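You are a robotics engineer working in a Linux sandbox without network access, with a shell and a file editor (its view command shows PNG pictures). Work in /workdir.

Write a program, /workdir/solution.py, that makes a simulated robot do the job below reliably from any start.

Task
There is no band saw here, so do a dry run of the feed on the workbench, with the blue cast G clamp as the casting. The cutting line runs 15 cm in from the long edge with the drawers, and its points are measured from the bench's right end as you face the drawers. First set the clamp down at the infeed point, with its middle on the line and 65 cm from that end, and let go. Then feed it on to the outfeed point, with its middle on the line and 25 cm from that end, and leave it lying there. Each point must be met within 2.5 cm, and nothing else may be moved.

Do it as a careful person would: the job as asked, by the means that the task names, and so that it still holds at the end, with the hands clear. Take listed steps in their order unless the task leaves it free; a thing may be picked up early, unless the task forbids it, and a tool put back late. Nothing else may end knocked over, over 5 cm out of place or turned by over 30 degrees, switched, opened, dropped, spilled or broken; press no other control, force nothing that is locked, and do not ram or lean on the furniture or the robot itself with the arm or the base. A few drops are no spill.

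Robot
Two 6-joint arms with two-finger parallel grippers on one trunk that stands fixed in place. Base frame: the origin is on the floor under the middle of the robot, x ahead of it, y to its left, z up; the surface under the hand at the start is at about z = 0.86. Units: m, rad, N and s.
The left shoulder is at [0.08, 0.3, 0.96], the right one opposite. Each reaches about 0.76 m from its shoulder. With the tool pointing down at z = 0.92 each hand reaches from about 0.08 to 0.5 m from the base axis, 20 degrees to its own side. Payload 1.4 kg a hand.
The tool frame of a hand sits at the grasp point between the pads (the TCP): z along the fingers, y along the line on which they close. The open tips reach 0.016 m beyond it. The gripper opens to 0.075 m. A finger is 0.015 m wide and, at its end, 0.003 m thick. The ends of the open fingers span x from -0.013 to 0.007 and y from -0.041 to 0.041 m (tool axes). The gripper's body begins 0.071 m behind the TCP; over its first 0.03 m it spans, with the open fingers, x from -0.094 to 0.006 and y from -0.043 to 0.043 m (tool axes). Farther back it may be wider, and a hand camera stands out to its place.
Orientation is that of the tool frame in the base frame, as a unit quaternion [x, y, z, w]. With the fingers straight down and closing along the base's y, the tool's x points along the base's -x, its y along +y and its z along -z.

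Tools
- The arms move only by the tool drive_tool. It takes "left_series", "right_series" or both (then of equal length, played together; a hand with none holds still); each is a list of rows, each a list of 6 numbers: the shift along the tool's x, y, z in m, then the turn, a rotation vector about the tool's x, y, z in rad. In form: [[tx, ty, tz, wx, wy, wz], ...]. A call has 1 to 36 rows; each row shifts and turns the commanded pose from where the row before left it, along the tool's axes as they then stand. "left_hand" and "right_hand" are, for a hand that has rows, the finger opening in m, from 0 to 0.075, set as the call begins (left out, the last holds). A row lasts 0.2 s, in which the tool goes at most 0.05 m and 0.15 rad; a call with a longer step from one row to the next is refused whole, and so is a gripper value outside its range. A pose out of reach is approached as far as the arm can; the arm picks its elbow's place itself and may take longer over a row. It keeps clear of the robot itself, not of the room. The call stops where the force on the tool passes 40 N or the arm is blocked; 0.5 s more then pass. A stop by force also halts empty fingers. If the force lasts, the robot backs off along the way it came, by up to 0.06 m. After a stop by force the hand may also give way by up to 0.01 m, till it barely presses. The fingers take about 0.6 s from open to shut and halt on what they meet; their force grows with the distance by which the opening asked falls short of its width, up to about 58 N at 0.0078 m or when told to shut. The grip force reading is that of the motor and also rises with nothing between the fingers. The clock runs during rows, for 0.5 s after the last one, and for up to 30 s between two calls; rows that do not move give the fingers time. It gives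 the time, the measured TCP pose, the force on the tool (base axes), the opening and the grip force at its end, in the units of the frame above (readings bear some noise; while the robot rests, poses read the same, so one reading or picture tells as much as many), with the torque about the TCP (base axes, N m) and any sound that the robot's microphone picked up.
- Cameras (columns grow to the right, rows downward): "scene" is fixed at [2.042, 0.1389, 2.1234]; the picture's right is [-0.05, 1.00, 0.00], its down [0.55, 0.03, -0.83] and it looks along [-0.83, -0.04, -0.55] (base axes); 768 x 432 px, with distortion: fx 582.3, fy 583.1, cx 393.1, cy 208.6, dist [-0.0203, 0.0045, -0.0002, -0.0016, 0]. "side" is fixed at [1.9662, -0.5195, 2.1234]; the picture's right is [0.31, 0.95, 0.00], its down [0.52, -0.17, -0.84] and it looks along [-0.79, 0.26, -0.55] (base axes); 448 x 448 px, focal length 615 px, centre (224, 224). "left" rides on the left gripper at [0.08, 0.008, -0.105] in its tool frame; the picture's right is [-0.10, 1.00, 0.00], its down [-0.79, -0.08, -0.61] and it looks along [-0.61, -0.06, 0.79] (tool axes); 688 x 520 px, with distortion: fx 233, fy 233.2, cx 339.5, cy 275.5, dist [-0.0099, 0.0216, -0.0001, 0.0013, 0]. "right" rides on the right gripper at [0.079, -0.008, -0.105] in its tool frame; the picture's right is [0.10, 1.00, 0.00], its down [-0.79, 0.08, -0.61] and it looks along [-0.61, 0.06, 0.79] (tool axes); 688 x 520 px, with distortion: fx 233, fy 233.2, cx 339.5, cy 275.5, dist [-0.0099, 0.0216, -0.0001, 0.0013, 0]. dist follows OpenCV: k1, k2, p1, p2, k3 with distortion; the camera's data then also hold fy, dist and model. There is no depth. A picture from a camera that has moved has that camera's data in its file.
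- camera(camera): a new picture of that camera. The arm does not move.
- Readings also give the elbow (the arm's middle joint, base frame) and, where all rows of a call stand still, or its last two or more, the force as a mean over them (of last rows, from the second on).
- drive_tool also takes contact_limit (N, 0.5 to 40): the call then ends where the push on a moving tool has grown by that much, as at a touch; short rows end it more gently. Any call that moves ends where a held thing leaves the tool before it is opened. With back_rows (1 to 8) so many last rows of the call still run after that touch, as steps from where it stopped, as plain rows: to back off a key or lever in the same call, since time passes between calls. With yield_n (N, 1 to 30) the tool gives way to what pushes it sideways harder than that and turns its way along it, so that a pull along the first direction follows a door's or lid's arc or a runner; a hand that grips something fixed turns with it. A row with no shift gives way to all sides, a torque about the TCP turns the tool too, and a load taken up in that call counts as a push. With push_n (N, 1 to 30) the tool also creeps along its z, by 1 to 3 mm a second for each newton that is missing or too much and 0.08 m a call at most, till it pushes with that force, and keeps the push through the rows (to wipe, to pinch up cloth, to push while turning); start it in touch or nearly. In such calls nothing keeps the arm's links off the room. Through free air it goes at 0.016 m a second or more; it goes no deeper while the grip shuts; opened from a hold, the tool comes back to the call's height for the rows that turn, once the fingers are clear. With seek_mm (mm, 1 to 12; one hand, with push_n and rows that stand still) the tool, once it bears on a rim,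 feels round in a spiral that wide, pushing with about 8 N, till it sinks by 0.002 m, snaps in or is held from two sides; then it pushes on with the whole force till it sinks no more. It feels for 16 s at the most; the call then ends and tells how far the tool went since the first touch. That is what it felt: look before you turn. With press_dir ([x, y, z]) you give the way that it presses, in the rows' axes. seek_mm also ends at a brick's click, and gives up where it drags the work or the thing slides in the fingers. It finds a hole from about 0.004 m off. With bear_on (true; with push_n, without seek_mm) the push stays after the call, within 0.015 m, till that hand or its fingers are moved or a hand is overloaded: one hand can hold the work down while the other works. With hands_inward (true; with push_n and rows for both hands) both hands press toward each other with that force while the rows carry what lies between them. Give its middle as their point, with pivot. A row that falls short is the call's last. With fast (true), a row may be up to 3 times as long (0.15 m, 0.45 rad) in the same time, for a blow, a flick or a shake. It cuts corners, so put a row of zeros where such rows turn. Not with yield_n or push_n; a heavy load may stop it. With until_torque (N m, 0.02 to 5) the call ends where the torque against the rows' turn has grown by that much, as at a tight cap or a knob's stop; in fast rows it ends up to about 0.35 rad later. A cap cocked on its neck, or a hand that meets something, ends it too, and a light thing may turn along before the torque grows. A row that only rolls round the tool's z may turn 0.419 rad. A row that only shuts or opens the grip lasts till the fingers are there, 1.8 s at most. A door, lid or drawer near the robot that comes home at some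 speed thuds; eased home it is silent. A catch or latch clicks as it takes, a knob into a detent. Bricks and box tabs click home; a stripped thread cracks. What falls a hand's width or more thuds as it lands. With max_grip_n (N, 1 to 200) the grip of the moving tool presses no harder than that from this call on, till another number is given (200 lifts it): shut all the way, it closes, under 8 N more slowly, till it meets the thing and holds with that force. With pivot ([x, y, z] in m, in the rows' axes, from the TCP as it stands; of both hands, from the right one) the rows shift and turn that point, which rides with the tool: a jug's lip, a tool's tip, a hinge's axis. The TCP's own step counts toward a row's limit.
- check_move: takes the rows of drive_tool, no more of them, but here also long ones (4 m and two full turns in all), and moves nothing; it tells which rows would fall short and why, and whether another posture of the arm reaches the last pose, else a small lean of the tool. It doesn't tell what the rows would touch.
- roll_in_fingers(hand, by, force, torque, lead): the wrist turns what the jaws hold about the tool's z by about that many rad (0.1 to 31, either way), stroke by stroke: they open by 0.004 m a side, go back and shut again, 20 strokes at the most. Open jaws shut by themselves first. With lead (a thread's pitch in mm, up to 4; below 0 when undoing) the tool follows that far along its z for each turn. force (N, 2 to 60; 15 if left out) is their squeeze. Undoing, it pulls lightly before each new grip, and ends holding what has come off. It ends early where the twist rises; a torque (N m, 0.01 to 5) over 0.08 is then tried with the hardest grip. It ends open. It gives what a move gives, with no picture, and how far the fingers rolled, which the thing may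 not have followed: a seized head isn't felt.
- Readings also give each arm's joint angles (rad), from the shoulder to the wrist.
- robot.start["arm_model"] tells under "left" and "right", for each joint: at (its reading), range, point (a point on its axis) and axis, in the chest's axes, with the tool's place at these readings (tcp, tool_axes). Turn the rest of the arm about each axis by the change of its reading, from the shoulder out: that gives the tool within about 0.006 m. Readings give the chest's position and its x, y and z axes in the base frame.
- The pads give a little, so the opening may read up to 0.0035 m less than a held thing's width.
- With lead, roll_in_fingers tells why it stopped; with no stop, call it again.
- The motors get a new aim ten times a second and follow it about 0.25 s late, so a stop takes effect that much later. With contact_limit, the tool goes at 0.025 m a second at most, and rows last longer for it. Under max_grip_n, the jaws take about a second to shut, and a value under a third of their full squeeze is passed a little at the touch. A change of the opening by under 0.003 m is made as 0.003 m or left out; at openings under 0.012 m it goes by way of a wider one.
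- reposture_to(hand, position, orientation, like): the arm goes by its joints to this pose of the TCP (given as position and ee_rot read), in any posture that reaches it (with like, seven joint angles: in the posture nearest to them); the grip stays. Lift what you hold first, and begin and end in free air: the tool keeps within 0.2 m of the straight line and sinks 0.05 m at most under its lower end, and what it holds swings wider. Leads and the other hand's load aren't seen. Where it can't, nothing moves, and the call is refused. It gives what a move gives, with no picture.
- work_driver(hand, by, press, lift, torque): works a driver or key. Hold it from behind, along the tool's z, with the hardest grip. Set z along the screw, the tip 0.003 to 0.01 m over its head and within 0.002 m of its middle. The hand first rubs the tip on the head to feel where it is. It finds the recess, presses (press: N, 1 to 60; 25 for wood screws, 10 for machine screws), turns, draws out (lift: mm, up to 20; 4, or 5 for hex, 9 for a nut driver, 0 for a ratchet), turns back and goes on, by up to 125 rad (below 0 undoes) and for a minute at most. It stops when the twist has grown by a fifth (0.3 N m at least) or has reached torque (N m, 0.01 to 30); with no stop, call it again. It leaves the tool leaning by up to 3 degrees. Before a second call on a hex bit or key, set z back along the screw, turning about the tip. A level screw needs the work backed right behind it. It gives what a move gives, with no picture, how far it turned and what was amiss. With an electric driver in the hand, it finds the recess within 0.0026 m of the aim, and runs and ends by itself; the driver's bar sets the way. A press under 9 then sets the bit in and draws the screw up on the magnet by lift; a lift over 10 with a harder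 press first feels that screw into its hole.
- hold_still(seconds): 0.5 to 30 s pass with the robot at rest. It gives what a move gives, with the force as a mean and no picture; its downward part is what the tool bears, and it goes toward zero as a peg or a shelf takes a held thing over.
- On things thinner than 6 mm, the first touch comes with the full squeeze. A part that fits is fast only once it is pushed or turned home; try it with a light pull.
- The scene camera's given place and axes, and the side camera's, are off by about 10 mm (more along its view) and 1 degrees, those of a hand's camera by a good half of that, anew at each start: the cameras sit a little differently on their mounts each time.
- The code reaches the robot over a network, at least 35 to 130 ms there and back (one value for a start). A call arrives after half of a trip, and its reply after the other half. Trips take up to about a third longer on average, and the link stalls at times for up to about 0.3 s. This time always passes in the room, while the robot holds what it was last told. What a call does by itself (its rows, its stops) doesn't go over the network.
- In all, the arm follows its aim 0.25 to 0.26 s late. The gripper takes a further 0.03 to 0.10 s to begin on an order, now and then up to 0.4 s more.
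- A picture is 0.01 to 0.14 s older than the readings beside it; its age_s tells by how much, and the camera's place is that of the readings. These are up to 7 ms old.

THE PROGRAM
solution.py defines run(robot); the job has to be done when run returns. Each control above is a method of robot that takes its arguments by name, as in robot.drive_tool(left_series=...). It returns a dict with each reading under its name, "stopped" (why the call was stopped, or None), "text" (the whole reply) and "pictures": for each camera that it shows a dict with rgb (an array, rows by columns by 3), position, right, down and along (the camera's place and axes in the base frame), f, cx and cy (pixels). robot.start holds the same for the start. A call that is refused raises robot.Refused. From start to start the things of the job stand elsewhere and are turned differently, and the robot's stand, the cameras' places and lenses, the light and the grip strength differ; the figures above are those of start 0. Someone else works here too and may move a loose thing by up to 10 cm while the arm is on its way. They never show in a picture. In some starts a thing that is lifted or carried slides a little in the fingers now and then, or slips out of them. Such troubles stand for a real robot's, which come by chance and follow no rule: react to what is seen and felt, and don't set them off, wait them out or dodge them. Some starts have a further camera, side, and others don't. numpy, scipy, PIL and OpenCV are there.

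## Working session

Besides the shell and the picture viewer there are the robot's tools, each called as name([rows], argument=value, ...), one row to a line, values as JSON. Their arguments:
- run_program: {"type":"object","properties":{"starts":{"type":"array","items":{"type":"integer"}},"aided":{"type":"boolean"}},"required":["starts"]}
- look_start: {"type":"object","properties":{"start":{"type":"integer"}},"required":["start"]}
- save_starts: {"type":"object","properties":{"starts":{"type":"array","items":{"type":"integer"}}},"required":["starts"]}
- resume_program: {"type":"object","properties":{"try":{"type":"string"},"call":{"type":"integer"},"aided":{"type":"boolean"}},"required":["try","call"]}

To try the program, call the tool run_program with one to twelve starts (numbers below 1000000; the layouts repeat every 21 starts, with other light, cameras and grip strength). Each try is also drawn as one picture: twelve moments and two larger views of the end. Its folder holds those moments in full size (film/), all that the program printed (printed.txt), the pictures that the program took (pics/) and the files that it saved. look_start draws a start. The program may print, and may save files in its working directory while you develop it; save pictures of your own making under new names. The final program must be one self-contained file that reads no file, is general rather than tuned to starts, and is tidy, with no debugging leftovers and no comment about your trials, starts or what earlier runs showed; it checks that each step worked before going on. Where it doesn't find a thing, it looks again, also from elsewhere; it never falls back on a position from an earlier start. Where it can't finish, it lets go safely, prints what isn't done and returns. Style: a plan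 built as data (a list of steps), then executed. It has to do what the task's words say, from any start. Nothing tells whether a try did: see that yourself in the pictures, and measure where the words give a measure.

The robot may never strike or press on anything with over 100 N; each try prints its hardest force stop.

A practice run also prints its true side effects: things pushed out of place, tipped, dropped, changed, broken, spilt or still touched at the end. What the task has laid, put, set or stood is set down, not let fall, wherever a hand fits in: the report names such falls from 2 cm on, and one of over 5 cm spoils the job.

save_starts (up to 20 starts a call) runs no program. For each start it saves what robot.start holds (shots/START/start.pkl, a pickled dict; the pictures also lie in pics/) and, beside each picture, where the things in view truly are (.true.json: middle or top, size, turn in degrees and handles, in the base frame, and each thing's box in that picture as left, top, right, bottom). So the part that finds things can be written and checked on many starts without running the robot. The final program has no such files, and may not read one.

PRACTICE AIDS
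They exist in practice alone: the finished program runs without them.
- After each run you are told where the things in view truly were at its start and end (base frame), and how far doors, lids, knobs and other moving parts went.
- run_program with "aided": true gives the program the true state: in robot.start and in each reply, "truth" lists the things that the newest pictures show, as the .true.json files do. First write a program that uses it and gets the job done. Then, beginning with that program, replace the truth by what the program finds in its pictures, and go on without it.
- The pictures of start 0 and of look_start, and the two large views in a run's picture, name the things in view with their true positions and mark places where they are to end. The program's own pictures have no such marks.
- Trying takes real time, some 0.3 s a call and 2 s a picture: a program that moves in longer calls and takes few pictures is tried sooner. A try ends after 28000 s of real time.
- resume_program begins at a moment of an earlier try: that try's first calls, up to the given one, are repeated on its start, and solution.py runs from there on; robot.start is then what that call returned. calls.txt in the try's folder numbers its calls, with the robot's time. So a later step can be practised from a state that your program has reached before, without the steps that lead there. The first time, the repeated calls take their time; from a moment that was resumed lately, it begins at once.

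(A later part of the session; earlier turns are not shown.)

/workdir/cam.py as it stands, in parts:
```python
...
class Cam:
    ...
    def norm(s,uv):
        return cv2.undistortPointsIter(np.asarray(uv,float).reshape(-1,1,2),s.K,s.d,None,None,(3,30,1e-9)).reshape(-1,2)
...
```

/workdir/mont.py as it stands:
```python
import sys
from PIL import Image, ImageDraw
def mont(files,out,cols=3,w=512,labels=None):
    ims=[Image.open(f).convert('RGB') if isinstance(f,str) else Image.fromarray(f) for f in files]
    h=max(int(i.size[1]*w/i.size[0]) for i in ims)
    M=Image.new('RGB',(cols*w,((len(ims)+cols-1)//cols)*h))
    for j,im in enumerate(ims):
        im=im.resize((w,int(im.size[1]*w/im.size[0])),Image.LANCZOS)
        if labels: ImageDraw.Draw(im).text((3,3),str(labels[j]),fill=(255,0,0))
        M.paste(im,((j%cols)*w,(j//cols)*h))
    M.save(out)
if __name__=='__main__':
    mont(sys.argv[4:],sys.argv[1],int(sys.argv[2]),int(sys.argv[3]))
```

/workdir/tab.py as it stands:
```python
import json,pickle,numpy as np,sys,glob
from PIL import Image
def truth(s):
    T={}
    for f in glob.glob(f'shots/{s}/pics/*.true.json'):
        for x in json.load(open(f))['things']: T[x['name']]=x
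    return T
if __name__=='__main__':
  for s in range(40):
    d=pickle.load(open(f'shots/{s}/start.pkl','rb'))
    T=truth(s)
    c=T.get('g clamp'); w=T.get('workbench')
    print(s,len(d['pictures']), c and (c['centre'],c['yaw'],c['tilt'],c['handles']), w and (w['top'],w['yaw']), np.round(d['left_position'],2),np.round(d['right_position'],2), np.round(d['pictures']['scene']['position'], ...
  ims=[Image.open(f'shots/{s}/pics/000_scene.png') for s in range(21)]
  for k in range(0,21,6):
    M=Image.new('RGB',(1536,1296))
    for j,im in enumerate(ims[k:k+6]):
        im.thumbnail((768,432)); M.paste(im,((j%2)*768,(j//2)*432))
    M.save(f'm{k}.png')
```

run_program(starts=[42,44,47,48,50,52,53,54,57,59], aided=true)

```text
start 42: the program ran to its end; ended at 43 s after 44 calls; force stops 0; side effects: none; picture: runs/007_start42/film.png
truly, at the start (base frame, m): g clamp middle [0.445, 0.103, 0.873], turned -90.0 degrees; middle bench drawer middle [0.516, 0.42, 0.73], slid to 0.0 (shut 0.0, open 0.33); open stain tin middle [0.65, -0.29, 0.918], turned -90.0 degrees; short perch rail middle [0.635, 0.51, 0.879], turned -89.0 degrees; right bench drawer middle [0.516, -0.04, 0.73], slid to 0.0 (shut 0.0, open 0.33); stain cup middle [0.66, 0.08, 0.896], turned -90.0 degrees; red brush middle [0.75, 0.28, 0.865], turned -86.0 degrees; stirring stick middle [0.755, -0.105, 0.862], turned 0.0 degrees; wide paint brush middle [0.815, 0.27, 0.868], turned -87.0 degrees; sanding block middle [0.785, 0.52, 0.875], turned -96.0 degrees
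truly, at the end (base frame, m): g clamp middle [0.389, 0.186, 0.873], turned -93.0 degrees; middle bench drawer middle [0.516, 0.42, 0.73], slid to 0.0 (shut 0.0, open 0.33); short perch rail middle [0.635, 0.51, 0.879], turned -89.0 degrees; right bench drawer middle [0.516, -0.04, 0.73], slid to 0.0 (shut 0.0, open 0.33); stain cup middle [0.66, 0.08, 0.896], turned -90.0 degrees
truly, parts that move: middle bench drawer slides from 0 (shut) to 330 (open) mm: 0 at the start, 0 to 0 on the way, 0 at the end; right bench drawer slides from 0 (shut) to 330 (open) mm: 0 at the start, 0 to 0 on the way, 0 at the end
['scene', 'right', 'left', 'side']
clamp [0.445, 0.103, 0.873] -90.0
tilt 0 -28.00654447667866
clamp [0.365, 0.149, 0.873] -86.0
tilt 0 -27.74965274581157
[[0.365, 0.149, 0.873], -86.0, 0] [0.3403 0.1524 0.8777]
[[0.366, 0.149, 0.873], -89.0, 0] [0.34   0.1535 0.8771]
[[0.36, 0.15, 0.884], -89.0, 5] [0.3339 0.1558 0.8914]
[[0.389, 0.186, 0.873], -93.0, 0] [0.4357 0.2744 0.9096]
[[0.389, 0.186, 0.873], -93.0, 0] [0.4351 0.2748 0.8785]
{'name': 'g clamp', 'centre': [0.389, 0.186, 0.873], 'size': [0.194, 0.099, 0.027], 'yaw': -93.0, 'tilt': 0, 'foot_top_z': [0.86, 0.887], 'handles': [[0.426, 0.16, 0.87]]} goal 0.45999999999999996 0.27

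start 44: the program ran to its end; ended at 45 s after 40 calls; force stops 0; side effects: none; picture: runs/007_start44/film.png
truly, at the start (base frame, m): g clamp middle [0.518, -0.058, 0.873], turned -90.0 degrees; workbench top [0.795, 0.37, 0.86], turned -90.0 degrees; middle bench drawer middle [0.616, 0.37, 0.73], slid to 0.0 (shut 0.0, open 0.33); right bench drawer middle [0.616, -0.09, 0.73], slid to 0.0 (shut 0.0, open 0.33); open stain tin middle [0.75, -0.34, 0.918], turned -90.0 degrees; short perch rail middle [0.735, 0.46, 0.879], turned -89.0 degrees
truly, at the end (base frame, m): g clamp middle [0.587, -0.037, 0.873], turned -108.0 degrees; workbench top [0.795, 0.37, 0.86], turned -90.0 degrees; right bench drawer middle [0.616, -0.09, 0.73], slid to 0.0 (shut 0.0, open 0.33); stain cup middle [0.76, 0.03, 0.896], turned -90.0 degrees; middle bench drawer middle [0.616, 0.37, 0.73], slid to 0.0 (shut 0.0, open 0.33); open stain tin middle [0.75, -0.34, 0.918], turned -90.0 degrees
truly, parts that move: middle bench drawer slides from 0 (shut) to 330 (open) mm: 0 at the start, 0 to 0 on the way, 0 at the end; right bench drawer slides from 0 (shut) to 330 (open) mm: 0 at the start, 0 to 0 on the way, 0 at the end
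['scene', 'right', 'left', 'side']
clamp [0.518, -0.058, 0.873] -90.0
tilt 25 -39.123666797966564
[[0.587, -0.037, 0.873], -108.0, 0] [ 0.494  -0.053   0.8857]
[[0.587, -0.037, 0.873], -108.0, 0] [ 0.497  -0.0532  0.8849]
[[0.587, -0.037, 0.873], -108.0, 0] [ 0.4974 -0.0525  0.9111]
[[0.587, -0.037, 0.873], -108.0, 0] [0.5338 0.2251 0.906 ]
[[0.587, -0.037, 0.873], -108.0, 0] [0.536  0.2253 0.8764]
{'name': 'g clamp', 'centre': [0.587, -0.037, 0.873], 'size': [0.194, 0.099, 0.027], 'yaw': -108.0, 'tilt': 0, 'foot_top_z': [0.86, 0.887], 'handles': [[0.616, -0.072, 0.87]]} goal 0.5599999999999999 0.22000000000000003

start 47: the program ran to its end; ended at 41 s after 40 calls; force stops 0; side effects: none; picture: runs/007_start47/film.png
truly, at the start (base frame, m): g clamp middle [0.522, 0.07, 0.873], turned -90.0 degrees; middle bench drawer middle [0.566, 0.37, 0.73], slid to 0.0 (shut 0.0, open 0.33); open stain tin middle [0.7, -0.34, 0.918], turned -90.0 degrees; right bench drawer middle [0.566, -0.09, 0.73], slid to 0.0 (shut 0.0, open 0.33); short perch rail middle [0.685, 0.46, 0.879], turned -89.0 degrees; red brush middle [0.8, 0.23, 0.865], turned -86.0 degrees; stain cup middle [0.71, 0.03, 0.896], turned -90.0 degrees; stirring stick middle [0.805, -0.155, 0.862], turned 0.0 degrees
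truly, at the end (base frame, m): g clamp middle [0.508, 0.221, 0.873], turned -89.0 degrees; middle bench drawer middle [0.566, 0.37, 0.73], slid to 0.0 (shut 0.0, open 0.33); short perch rail middle [0.685, 0.46, 0.879], turned -89.0 degrees; right bench drawer middle [0.566, -0.09, 0.73], slid to 0.0 (shut 0.0, open 0.33); stain cup middle [0.71, 0.03, 0.896], turned -90.0 degrees
truly, parts that move: middle bench drawer slides from 0 (shut) to 330 (open) mm: 0 at the start, 0 to 0 on the way, 0 at the end; right bench drawer slides from 0 (shut) to 330 (open) mm: 0 at the start, 0 to 0 on the way, 0 at the end
['scene', 'right', 'left', 'side']
clamp [0.522, 0.07, 0.873] -90.0
tilt 10 -27.189503612077967
[[0.522, 0.07, 0.873], -90.0, 0] [0.4985 0.0752 0.8823]
[[0.52, 0.07, 0.873], -89.0, 0] [0.5002 0.075  0.8808]
[[0.51, 0.074, 0.888], -89.0, 3] [0.4908 0.079  0.897 ]
[[0.504, 0.217, 0.9], -90.0, 1] [0.4842 0.2233 0.9075]
[[0.508, 0.221, 0.873], -89.0, 0] [0.4877 0.2259 0.8802]
{'name': 'g clamp', 'centre': [0.508, 0.221, 0.873], 'size': [0.194, 0.099, 0.027], 'yaw': -89.0, 'tilt': 0, 'foot_top_z': [0.86, 0.887], 'handles': [[0.547, 0.197, 0.87]]} goal 0.51 0.22000000000000003

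start 48: the program ran to its end; ended at 42 s after 40 calls; force stops 0; side effects: none; picture: runs/007_start48/film.png
truly, at the start (base frame, m): g clamp middle [0.532, -0.06, 0.873], turned -90.0 degrees; workbench top [0.745, 0.32, 0.86], turned -90.0 degrees; middle bench drawer middle [0.566, 0.32, 0.73], slid to 0.0 (shut 0.0, open 0.33); right bench drawer middle [0.566, -0.14, 0.73], slid to 0.0 (shut 0.0, open 0.33); short perch rail middle [0.685, 0.41, 0.879], turned -89.0 degrees; open stain tin middle [0.7, -0.39, 0.918], turned -90.0 degrees; stain cup middle [0.71, -0.02, 0.896], turned -90.0 degrees; stirring stick middle [0.805, -0.205, 0.862], turned 0.0 degrees; red brush middle [0.8, 0.18, 0.865], turned -86.0 degrees
truly, at the end (base frame, m): g clamp middle [0.515, 0.167, 0.873], turned -87.0 degrees; workbench top [0.745, 0.32, 0.86], turned -90.0 degrees; right bench drawer middle [0.566, -0.14, 0.73], slid to 0.0 (shut 0.0, open 0.33); middle bench drawer middle [0.566, 0.32, 0.73], slid to 0.0 (shut 0.0, open 0.33); short perch rail middle [0.685, 0.41, 0.879], turned -89.0 degrees; stain cup middle [0.71, -0.02, 0.896], turned -90.0 degrees; open stain tin middle [0.7, -0.39, 0.918], turned -90.0 degrees
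truly, parts that move: middle bench drawer slides from 0 (shut) to 330 (open) mm: 0 at the start, 0 to 0 on the way, 0 at the end; right bench drawer slides from 0 (shut) to 330 (open) mm: 0 at the start, 0 to 0 on the way, 0 at the end
['scene', 'right', 'left', 'side']
clamp [0.532, -0.06, 0.873] -90.0
tilt 30 -38.39368223027297
[[0.532, -0.06, 0.873], -90.0, 0] [ 0.5075 -0.0545  0.8923]
[[0.533, -0.06, 0.873], -87.0, 1] [ 0.5085 -0.0558  0.8866]
[[0.524, -0.053, 0.877], -87.0, 3] [ 0.5003 -0.0492  0.892 ]
[[0.502, 0.169, 0.888], -87.0, 3] [0.48   0.1757 0.9023]
[[0.515, 0.167, 0.874], -87.0, 1] [0.4918 0.1741 0.8863]
{'name': 'g clamp', 'centre': [0.515, 0.167, 0.873], 'size': [0.194, 0.099, 0.027], 'yaw': -87.0, 'tilt': 0, 'foot_top_z': [0.86, 0.887], 'handles': [[0.554, 0.145, 0.87]]} goal 0.51 0.16999999999999998

start 50: the program ran to its end; ended at 43 s after 40 calls; force stops 1, the hardest at 40 N; side effects: none; picture: runs/007_start50/film.png
truly, at the start (base frame, m): g clamp middle [0.573, -0.015, 0.873], turned -90.0 degrees; workbench top [0.745, 0.42, 0.86], turned -90.0 degrees; middle bench drawer middle [0.566, 0.42, 0.73], slid to 0.0 (shut 0.0, open 0.33); open stain tin middle [0.7, -0.29, 0.918], turned -90.0 degrees; right bench drawer middle [0.566, -0.04, 0.73], slid to 0.0 (shut 0.0, open 0.33); short perch rail middle [0.685, 0.51, 0.879], turned -89.0 degrees; stain cup middle [0.71, 0.08, 0.896], turned -90.0 degrees; red brush middle [0.8, 0.28, 0.865], turned -86.0 degrees
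truly, at the end (base frame, m): g clamp middle [0.574, -0.014, 0.873], turned -84.0 degrees; workbench top [0.745, 0.42, 0.86], turned -90.0 degrees; middle bench drawer middle [0.566, 0.42, 0.73], slid to 0.0 (shut 0.0, open 0.33); short perch rail middle [0.685, 0.51, 0.879], turned -89.0 degrees; right bench drawer middle [0.566, -0.04, 0.73], slid to 0.0 (shut 0.0, open 0.33); stain cup middle [0.71, 0.08, 0.896], turned -90.0 degrees
truly, parts that move: middle bench drawer slides from 0 (shut) to 330 (open) mm: 0 at the start, 0 to 0 on the way, 0 at the end; right bench drawer slides from 0 (shut) to 330 (open) mm: 0 at the start, 0 to 0 on the way, 0 at the end
['scene', 'right', 'left', 'side']
clamp [0.573, -0.015, 0.873] -90.0
tilt 30 -32.37252433517554
[[0.573, -0.015, 0.873], -90.0, 0] [ 0.5479 -0.0091  0.8927]
[[0.574, -0.014, 0.873], -84.0, 0] [ 0.5483 -0.0096  0.8888]
[[0.574, -0.014, 0.873], -84.0, 0] [ 0.548  -0.0088  0.9163]
[[0.574, -0.014, 0.873], -84.0, 0] [0.4836 0.2746 0.9061]
[[0.574, -0.014, 0.873], -84.0, 0] [0.4881 0.2748 0.8845]
{'name': 'g clamp', 'centre': [0.574, -0.014, 0.873], 'size': [0.194, 0.099, 0.027], 'yaw': -84.0, 'tilt': 0, 'foot_top_z': [0.86, 0.887], 'handles': [[0.614, -0.034, 0.87]]} goal 0.51 0.27

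start 52: the program ran to its end; ended at 42 s after 40 calls; force stops 0; side effects: none; picture: runs/007_start52/film.png
truly, at the start (base frame, m): g clamp middle [0.489, 0.071, 0.873], turned -90.0 degrees; workbench top [0.695, 0.37, 0.86], turned -90.0 degrees; middle bench drawer middle [0.516, 0.37, 0.73], slid to 0.0 (shut 0.0, open 0.33); open stain tin middle [0.65, -0.34, 0.918], turned -90.0 degrees; short perch rail middle [0.635, 0.46, 0.879], turned -89.0 degrees; right bench drawer middle [0.516, -0.09, 0.73], slid to 0.0 (shut 0.0, open 0.33); red brush middle [0.75, 0.23, 0.865], turned -86.0 degrees; stain cup middle [0.66, 0.03, 0.896], turned -90.0 degrees; stirring stick middle [0.755, -0.155, 0.862], turned 0.0 degrees; sanding block middle [0.785, 0.47, 0.875], turned -96.0 degrees; wide paint brush middle [0.815, 0.22, 0.868], turned -87.0 degrees
truly, at the end (base frame, m): g clamp middle [0.458, 0.217, 0.873], turned -90.0 degrees; workbench top [0.695, 0.37, 0.86], turned -90.0 degrees; short perch rail middle [0.635, 0.46, 0.879], turned -89.0 degrees; middle bench drawer middle [0.516, 0.37, 0.73], slid to 0.0 (shut 0.0, open 0.33); right bench drawer middle [0.516, -0.09, 0.73], slid to 0.0 (shut 0.0, open 0.33); stain cup middle [0.66, 0.03, 0.896], turned -90.0 degrees
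truly, parts that move: middle bench drawer slides from 0 (shut) to 330 (open) mm: 0 at the start, 0 to 0 on the way, 0 at the end; right bench drawer slides from 0 (shut) to 330 (open) mm: 0 at the start, 0 to 0 on the way, 0 at the end
['scene', 'right', 'left', 'side']
clamp [0.489, 0.071, 0.873] -90.0
tilt 10 -28.946385546628516
[[0.489, 0.071, 0.873], -90.0, 0] [0.4652 0.0758 0.8824]
[[0.488, 0.071, 0.873], -90.0, 0] [0.4669 0.0753 0.8829]
[[0.477, 0.077, 0.88], -90.0, 4] [0.4565 0.0819 0.8916]
[[0.455, 0.217, 0.898], -89.0, 2] [0.4345 0.2242 0.9084]
[[0.458, 0.217, 0.874], -90.0, 1] [0.4377 0.2245 0.8827]
{'name': 'g clamp', 'centre': [0.458, 0.217, 0.873], 'size': [0.194, 0.099, 0.027], 'yaw': -90.0, 'tilt': 0, 'foot_top_z': [0.86, 0.887], 'handles': [[0.496, 0.192, 0.87]]} goal 0.45999999999999996 0.22000000000000003

start 53: the program ran to its end; ended at 45 s after 40 calls; force stops 1, the hardest at 40 N; side effects: none; picture: runs/007_start53/film.png
truly, at the start (base frame, m): g clamp middle [0.59, -0.07, 0.873], turned -90.0 degrees; workbench top [0.745, 0.37, 0.86], turned -90.0 degrees; middle bench drawer middle [0.566, 0.37, 0.73], slid to 0.0 (shut 0.0, open 0.33); open stain tin middle [0.7, -0.34, 0.918], turned -90.0 degrees; right bench drawer middle [0.566, -0.09, 0.73], slid to 0.0 (shut 0.0, open 0.33); short perch rail middle [0.685, 0.46, 0.879], turned -89.0 degrees; red brush middle [0.8, 0.23, 0.865], turned -86.0 degrees; stain cup middle [0.71, 0.03, 0.896], turned -90.0 degrees; stirring stick middle [0.805, -0.155, 0.862], turned 0.0 degrees
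truly, at the end (base frame, m): g clamp middle [0.594, -0.06, 0.873], turned -78.0 degrees; workbench top [0.745, 0.37, 0.86], turned -90.0 degrees; middle bench drawer middle [0.566, 0.37, 0.73], slid to 0.0 (shut 0.0, open 0.33); right bench drawer middle [0.566, -0.09, 0.73], slid to 0.0 (shut 0.0, open 0.33); short perch rail middle [0.685, 0.46, 0.879], turned -89.0 degrees; stain cup middle [0.71, 0.03, 0.896], turned -90.0 degrees; open stain tin middle [0.7, -0.34, 0.918], turned -90.0 degrees
truly, parts that move: middle bench drawer slides from 0 (shut) to 330 (open) mm: 0 at the start, 0 to 0 on the way, 0 at the end; right bench drawer slides from 0 (shut) to 330 (open) mm: 0 at the start, 0 to 0 on the way, 0 at the end
['scene', 'right', 'left', 'side']
clamp [0.59, -0.07, 0.873] -90.0
tilt 40 -35.80456508990595
[[0.59, -0.07, 0.873], -90.0, 0] [ 0.563  -0.0644  0.9013]
[[0.597, -0.067, 0.873], -77.0, 0] [ 0.5706 -0.0697  0.9001]
[[0.597, -0.067, 0.873], -77.0, 0] [ 0.5659 -0.066   0.9226]
[[0.594, -0.06, 0.873], -78.0, 0] [0.4861 0.224  0.91  ]
[[0.594, -0.06, 0.873], -78.0, 0] [0.4878 0.2241 0.8946]
{'name': 'g clamp', 'centre': [0.594, -0.06, 0.873], 'size': [0.194, 0.099, 0.027], 'yaw': -78.0, 'tilt': 0, 'foot_top_z': [0.86, 0.887], 'handles': [[0.636, -0.077, 0.87]]} goal 0.51 0.22000000000000003

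start 54: the program ran to its end; ended at 48 s after 44 calls; force stops 0; side effects: none; picture: runs/007_start54/film.png
truly, at the start (base frame, m): g clamp middle [0.386, -0.059, 0.873], turned -90.0 degrees; middle bench drawer middle [0.516, 0.42, 0.73], slid to 0.0 (shut 0.0, open 0.33); open stain tin middle [0.65, -0.29, 0.918], turned -90.0 degrees; short perch rail middle [0.635, 0.51, 0.879], turned -89.0 degrees; right bench drawer middle [0.516, -0.04, 0.73], slid to 0.0 (shut 0.0, open 0.33); stain cup middle [0.66, 0.08, 0.896], turned -90.0 degrees; red brush middle [0.75, 0.28, 0.865], turned -86.0 degrees; stirring stick middle [0.755, -0.105, 0.862], turned 0.0 degrees; wide paint brush middle [0.815, 0.27, 0.868], turned -87.0 degrees; sanding block middle [0.785, 0.52, 0.875], turned -96.0 degrees
truly, at the end (base frame, m): g clamp middle [0.46, 0.266, 0.873], turned -88.0 degrees; middle bench drawer middle [0.516, 0.42, 0.73], slid to 0.0 (shut 0.0, open 0.33); short perch rail middle [0.635, 0.51, 0.879], turned -89.0 degrees; right bench drawer middle [0.516, -0.04, 0.73], slid to 0.0 (shut 0.0, open 0.33); stain cup middle [0.66, 0.08, 0.896], turned -90.0 degrees; open stain tin middle [0.65, -0.29, 0.918], turned -90.0 degrees
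truly, parts that move: middle bench drawer slides from 0 (shut) to 330 (open) mm: 0 at the start, 0 to 0 on the way, 0 at the end; right bench drawer slides from 0 (shut) to 330 (open) mm: 0 at the start, 0 to 0 on the way, 0 at the end
['scene', 'right', 'left', 'side']
clamp [0.386, -0.059, 0.873] -90.0
tilt 10 -49.53226170870146
clamp [0.373, -0.148, 0.873] -89.0
tilt 20 -56.91317029290354
[[0.373, -0.148, 0.873], -89.0, 0] [ 0.3483 -0.1429  0.8901]
[[0.372, -0.148, 0.873], -87.0, 0] [ 0.3503 -0.1448  0.8882]
[[0.368, -0.143, 0.876], -87.0, 2] [ 0.3475 -0.1401  0.8923]
[[0.453, 0.266, 0.899], -88.0, 3] [0.4327 0.2752 0.9054]
[[0.46, 0.267, 0.874], -88.0, 2] [0.4389 0.2746 0.8807]
{'name': 'g clamp', 'centre': [0.46, 0.266, 0.873], 'size': [0.194, 0.099, 0.027], 'yaw': -88.0, 'tilt': 0, 'foot_top_z': [0.86, 0.887], 'handles': [[0.499, 0.243, 0.87]]} goal 0.45999999999999996 0.27

start 57: the program ran to its end; ended at 40 s after 40 calls; force stops 0; side effects: none; picture: runs/007_start57/film.png
truly, at the start (base frame, m): g clamp middle [0.555, 0.02, 0.873], turned -90.0 degrees; workbench top [0.795, 0.37, 0.86], turned -90.0 degrees; middle bench drawer middle [0.616, 0.37, 0.73], slid to 0.0 (shut 0.0, open 0.33); right bench drawer middle [0.616, -0.09, 0.73], slid to 0.0 (shut 0.0, open 0.33); open stain tin middle [0.75, -0.34, 0.918], turned -90.0 degrees; short perch rail middle [0.735, 0.46, 0.879], turned -89.0 degrees
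truly, at the end (base frame, m): g clamp middle [0.554, 0.021, 0.873], turned -94.0 degrees; workbench top [0.795, 0.37, 0.86], turned -90.0 degrees; right bench drawer middle [0.616, -0.09, 0.73], slid to 0.0 (shut 0.0, open 0.33); stain cup middle [0.76, 0.03, 0.896], turned -90.0 degrees; middle bench drawer middle [0.616, 0.37, 0.73], slid to 0.0 (shut 0.0, open 0.33); open stain tin middle [0.75, -0.34, 0.918], turned -90.0 degrees; short perch rail middle [0.735, 0.46, 0.879], turned -89.0 degrees
truly, parts that move: middle bench drawer slides from 0 (shut) to 330 (open) mm: 0 at the start, 0 to 0 on the way, 0 at the end; right bench drawer slides from 0 (shut) to 330 (open) mm: 0 at the start, 0 to 0 on the way, 0 at the end
['scene', 'right', 'left', 'side']
clamp [0.555, 0.02, 0.873] -90.0
tilt 20 -30.27912257062406
[[0.555, -0.036, 0.873], -89.0, 0] [0.5312 0.0258 0.8858]
[[0.558, -0.038, 0.873], -90.0, 1] [0.5324 0.0278 0.8856]
[[0.553, -0.035, 0.878], -90.0, 4] [0.5276 0.0315 0.8942]
[[0.554, 0.021, 0.873], -94.0, 0] [0.5357 0.2254 0.903 ]
[[0.554, 0.021, 0.873], -94.0, 0] [0.5373 0.2244 0.8833]
{'name': 'g clamp', 'centre': [0.554, 0.021, 0.873], 'size': [0.194, 0.099, 0.027], 'yaw': -94.0, 'tilt': 0, 'foot_top_z': [0.86, 0.887], 'handles': [[0.591, -0.006, 0.87]]} goal 0.5599999999999999 0.22000000000000003

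start 59: the program ran to its end; ended at 42 s after 44 calls; force stops 0; side effects: none; picture: runs/007_start59/film.png
truly, at the start (base frame, m): g clamp middle [0.531, 0.113, 0.873], turned -90.0 degrees; middle bench drawer middle [0.616, 0.42, 0.73], slid to 0.0 (shut 0.0, open 0.33); open stain tin middle [0.75, -0.29, 0.918], turned -90.0 degrees; right bench drawer middle [0.616, -0.04, 0.73], slid to 0.0 (shut 0.0, open 0.33); short perch rail middle [0.735, 0.51, 0.879], turned -89.0 degrees; stain cup middle [0.76, 0.08, 0.896], turned -90.0 degrees
truly, at the end (base frame, m): g clamp middle [0.563, 0.267, 0.873], turned -89.0 degrees; right bench drawer middle [0.616, -0.04, 0.73], slid to 0.0 (shut 0.0, open 0.33); middle bench drawer middle [0.616, 0.42, 0.73], slid to 0.0 (shut 0.0, open 0.33); stain cup middle [0.76, 0.08, 0.896], turned -90.0 degrees; short perch rail middle [0.735, 0.51, 0.879], turned -89.0 degrees
truly, parts that move: middle bench drawer slides from 0 (shut) to 330 (open) mm: 0 at the start, 0 to 0 on the way, 0 at the end; right bench drawer slides from 0 (shut) to 330 (open) mm: 0 at the start, 0 to 0 on the way, 0 at the end
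['scene', 'right', 'left', 'side']
clamp [0.531, 0.113, 0.873] -90.0
tilt 10 -22.15413010635971
clamp [0.59, 0.183, 0.873] -100.0
tilt 15 -12.01002176019622
[[0.59, 0.183, 0.873], -100.0, 0] [0.5664 0.1917 0.8834]
[[0.59, 0.183, 0.873], -100.0, 0] [0.5687 0.1905 0.8835]
[[0.575, 0.186, 0.88], -99.0, 10] [0.5549 0.1935 0.8951]
[[0.556, 0.267, 0.893], -89.0, 9] [0.5351 0.274  0.9082]
[[0.564, 0.267, 0.876], -89.0, 6] [0.5422 0.2746 0.8889]
{'name': 'g clamp', 'centre': [0.563, 0.267, 0.873], 'size': [0.194, 0.099, 0.027], 'yaw': -89.0, 'tilt': 0, 'foot_top_z': [0.86, 0.887], 'handles': [[0.601, 0.243, 0.87]]} goal 0.5599999999999999 0.27
```

```bash
cd /workdir; cat > vis.py <<'E'
import copy

import cv2
import numpy as np
from scipy import ndimage
from scipy.optimize import least_squares
from scipy.spatial.transform import Rotation

TOP = 0.86
PLANK, PLANKS = 0.154, 5


def turn(vector):
    return cv2.Rodrigues(np.array(vector, float))[0]


def turn_vector(matrix):
    return Rotation.from_matrix(matrix).as_rotvec()


def flat_pose(x, y, yaw, z=TOP):
    return turn([0, 0, yaw]), np.array([x, y, z])


class View:
    """A picture and the pose of its camera in some frame."""

    def __init__(self, picture):
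        self.rgb = picture["rgb"]
        self.place = np.array(picture["position"], float)
        self.axes = Rotation.from_matrix([picture[k] for k in ("right", "down", "along")]).as_matrix()
        self.dist = np.array(picture.get("dist", np.zeros(5)), float)
        self.lens = np.array([[picture["f"], 0, picture["cx"]],
                              [0, picture.get("fy", picture["f"]), picture["cy"]], [0, 0, 1]])

    def moved(self, shift=(0, 0, 0), spin=(0, 0, 0)):
        view = copy.copy(self)
        view.place, view.axes = self.place + shift, self.axes @ turn(spin).T
        return view

    def inside(self, rotation, origin):
        """The same view, told in the frame that has this pose."""
        view = copy.copy(self)
        view.place, view.axes = (self.place - origin) @ rotation, self.axes @ rotation
        return view

    def pixels(self, points):
        """Pixels of points, and which of them lie in the picture."""
        x, y, z = np.moveaxis((points - self.place) @ self.axes.T, -1, 0)
        x, y = (np.clip(c / np.maximum(z, 1e-6), -3, 3) for c in (x, y))
        k1, k2, p1, p2, k3 = self.dist
        r = x * x + y * y
        gain = 1 + r * (k1 + r * (k2 + r * k3))
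        u = (x * gain + 2 * p1 * x * y + p2 * (r + 2 * x * x)) * self.lens[0, 0] + self.lens[0, 2]
        v = (y * gain + 2 * p2 * x * y + p1 * (r + 2 * y * y)) * self.lens[1, 1] + self.lens[1, 2]
        rows, columns = self.rgb.shape[:2]
        corner = (columns**2 + rows**2) / (2 * self.lens[0, 0])**2
        return u, v, (z > 0) & (r < 1.5 * corner) & (u > 1) & (u < columns - 2) & (v > 1) & (v < rows - 2)

    def rays(self, pixels):
        flat = cv2.undistortPoints(np.array(pixels, float).reshape(-1, 1, 2), self.lens, self.dist)[:, 0]
        return unit(np.c_[flat, np.ones(len(flat))]) @ self.axes

    def from_above(self, image, xs, ys, z=0.0):
        """An image of this view laid on a level grid, and where the grid was seen."""
        grid = np.stack(np.meshgrid(xs, ys, [z], indexing="ij"), -1)[:, :, 0]
        u, v, seen = self.pixels(grid)
        return cv2.remap(image, u.astype(np.float32), v.astype(np.float32), cv2.INTER_LINEAR), seen


def unit(vectors):
    return vectors / np.linalg.norm(vectors, axis=-1, keepdims=True)


def line_marks(view, xs, ys, kind):
    """Points on the top where a 'seam', an 'edge' along it or an 'end' across it shows."""
    image, seen = view.from_above(np.log(view.rgb.astype(np.float32) + 10), xs, ys)
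    if kind == "end":
        image, seen = image.transpose(1, 0, 2), seen.T
    image = cv2.GaussianBlur(image, (0, 0), sigmaX=4, sigmaY=0.7)
    if kind == "seam":
        grey = image.mean(2)
        answer = np.minimum(np.roll(grey, 3, 0), np.roll(grey, -3, 0)) - grey
        level, full = -grey, 0.12
    else:
        answer = level = np.linalg.norm(np.roll(image, 1, 0) - np.roll(image, -1, 0), axis=2)
        full = 0.4
    before, after = np.roll(level, 1, 0), np.roll(level, -1, 0)
    found = (level > before) & (level >= after) & (answer > 0.25 * full)
    found &= ndimage.minimum_filter(seen, (9, 9), mode="constant")
    found[:, 1::2] = False
    i, j = np.nonzero(found)
    across = i + 0.5 * (before - after)[i, j] / (before + after - 2 * level)[i, j]
    a, b = (j, across) if kind == "end" else (across, j)
    points = np.c_[xs[0] + a * (xs[1] - xs[0]), ys[0] + b * (ys[1] - ys[0]), np.zeros(len(i))]
    return points, np.minimum(answer[i, j] / full, 1)
E
cat > data.py <<'E'
import pickle,glob,numpy as np
from tab import truth
def corner(T):
    if 'short perch rail' in T: return np.array(T['short perch rail']['centre'][:2])-[0.325,0.89]
    if 'stain cup' in T: return np.array(T['stain cup']['centre'][:2])-[0.35,0.46]
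    return np.array(T['open stain tin']['centre'][:2])-[0.34,0.09]
def runs(pats=('006_*','007_*')):
    for pat in pats:
      for f in sorted(glob.glob(f'runs/{pat}/log.pkl')):
        L=pickle.load(open(f,'rb')); s=int(f.split('start')[1].split('/')[0])
        c0=corner(truth(s%21))
        for i,(tag,cam,r,a) in enumerate(L[1:],1):
            c=[t for t in r.get('truth',[]) if t['name']=='g clamp']
            yield dict(s=s,i=i,tag=tag,cam=cam,pic=r['pictures'][cam],corner=c0,clamp=c[0] if c else None,arm=a)
def shots(cams=('scene','side'),rng=range(40)):
    for s in rng:
        d=pickle.load(open(f'shots/{s}/start.pkl','rb')); T=truth(s)
        for cam in cams:
            if cam in d['pictures']: yield dict(s=s,i=0,tag='start',cam=cam,pic=d['pictures'][cam],corner=corner(T),clamp=T['g clamp'],arm=d)
E
cat > t1.py <<'E'
from vis import *; import data
from mont import mont
ims=[];lab=[]
D=[d for d in data.runs() if d['tag'] in('survey','B','free') and d['i']<6 and d['s'] in (1,44,48,54)]
for d in D:
    v=View(d['pic']).inside(*flat_pose(*d['corner'],0))
    xs,ys=np.arange(-0.15,0.8,0.002),np.arange(-0.15,0.8,0.002)
    o,seen=v.from_above(v.rgb,xs,ys); o=(o*0.7).astype(np.uint8)
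    for kind,col in (('edge',(0,255,0)),('end',(0,128,255)),('seam',(255,0,0))):
        P,w=line_marks(v,xs,ys,kind)
        i,j=np.round((P[:,:2]+0.15)/0.002).astype(int).T
        o[i,j]=(np.array(col)*w[:,None]+o[i,j]*(1-w[:,None]))
    ims.append(o); lab.append(f"{d['s']} {d['tag']}")
mont(ims,'a.png',4,475,lab)
E
python3 t1.py
```

```text
(no output)
```

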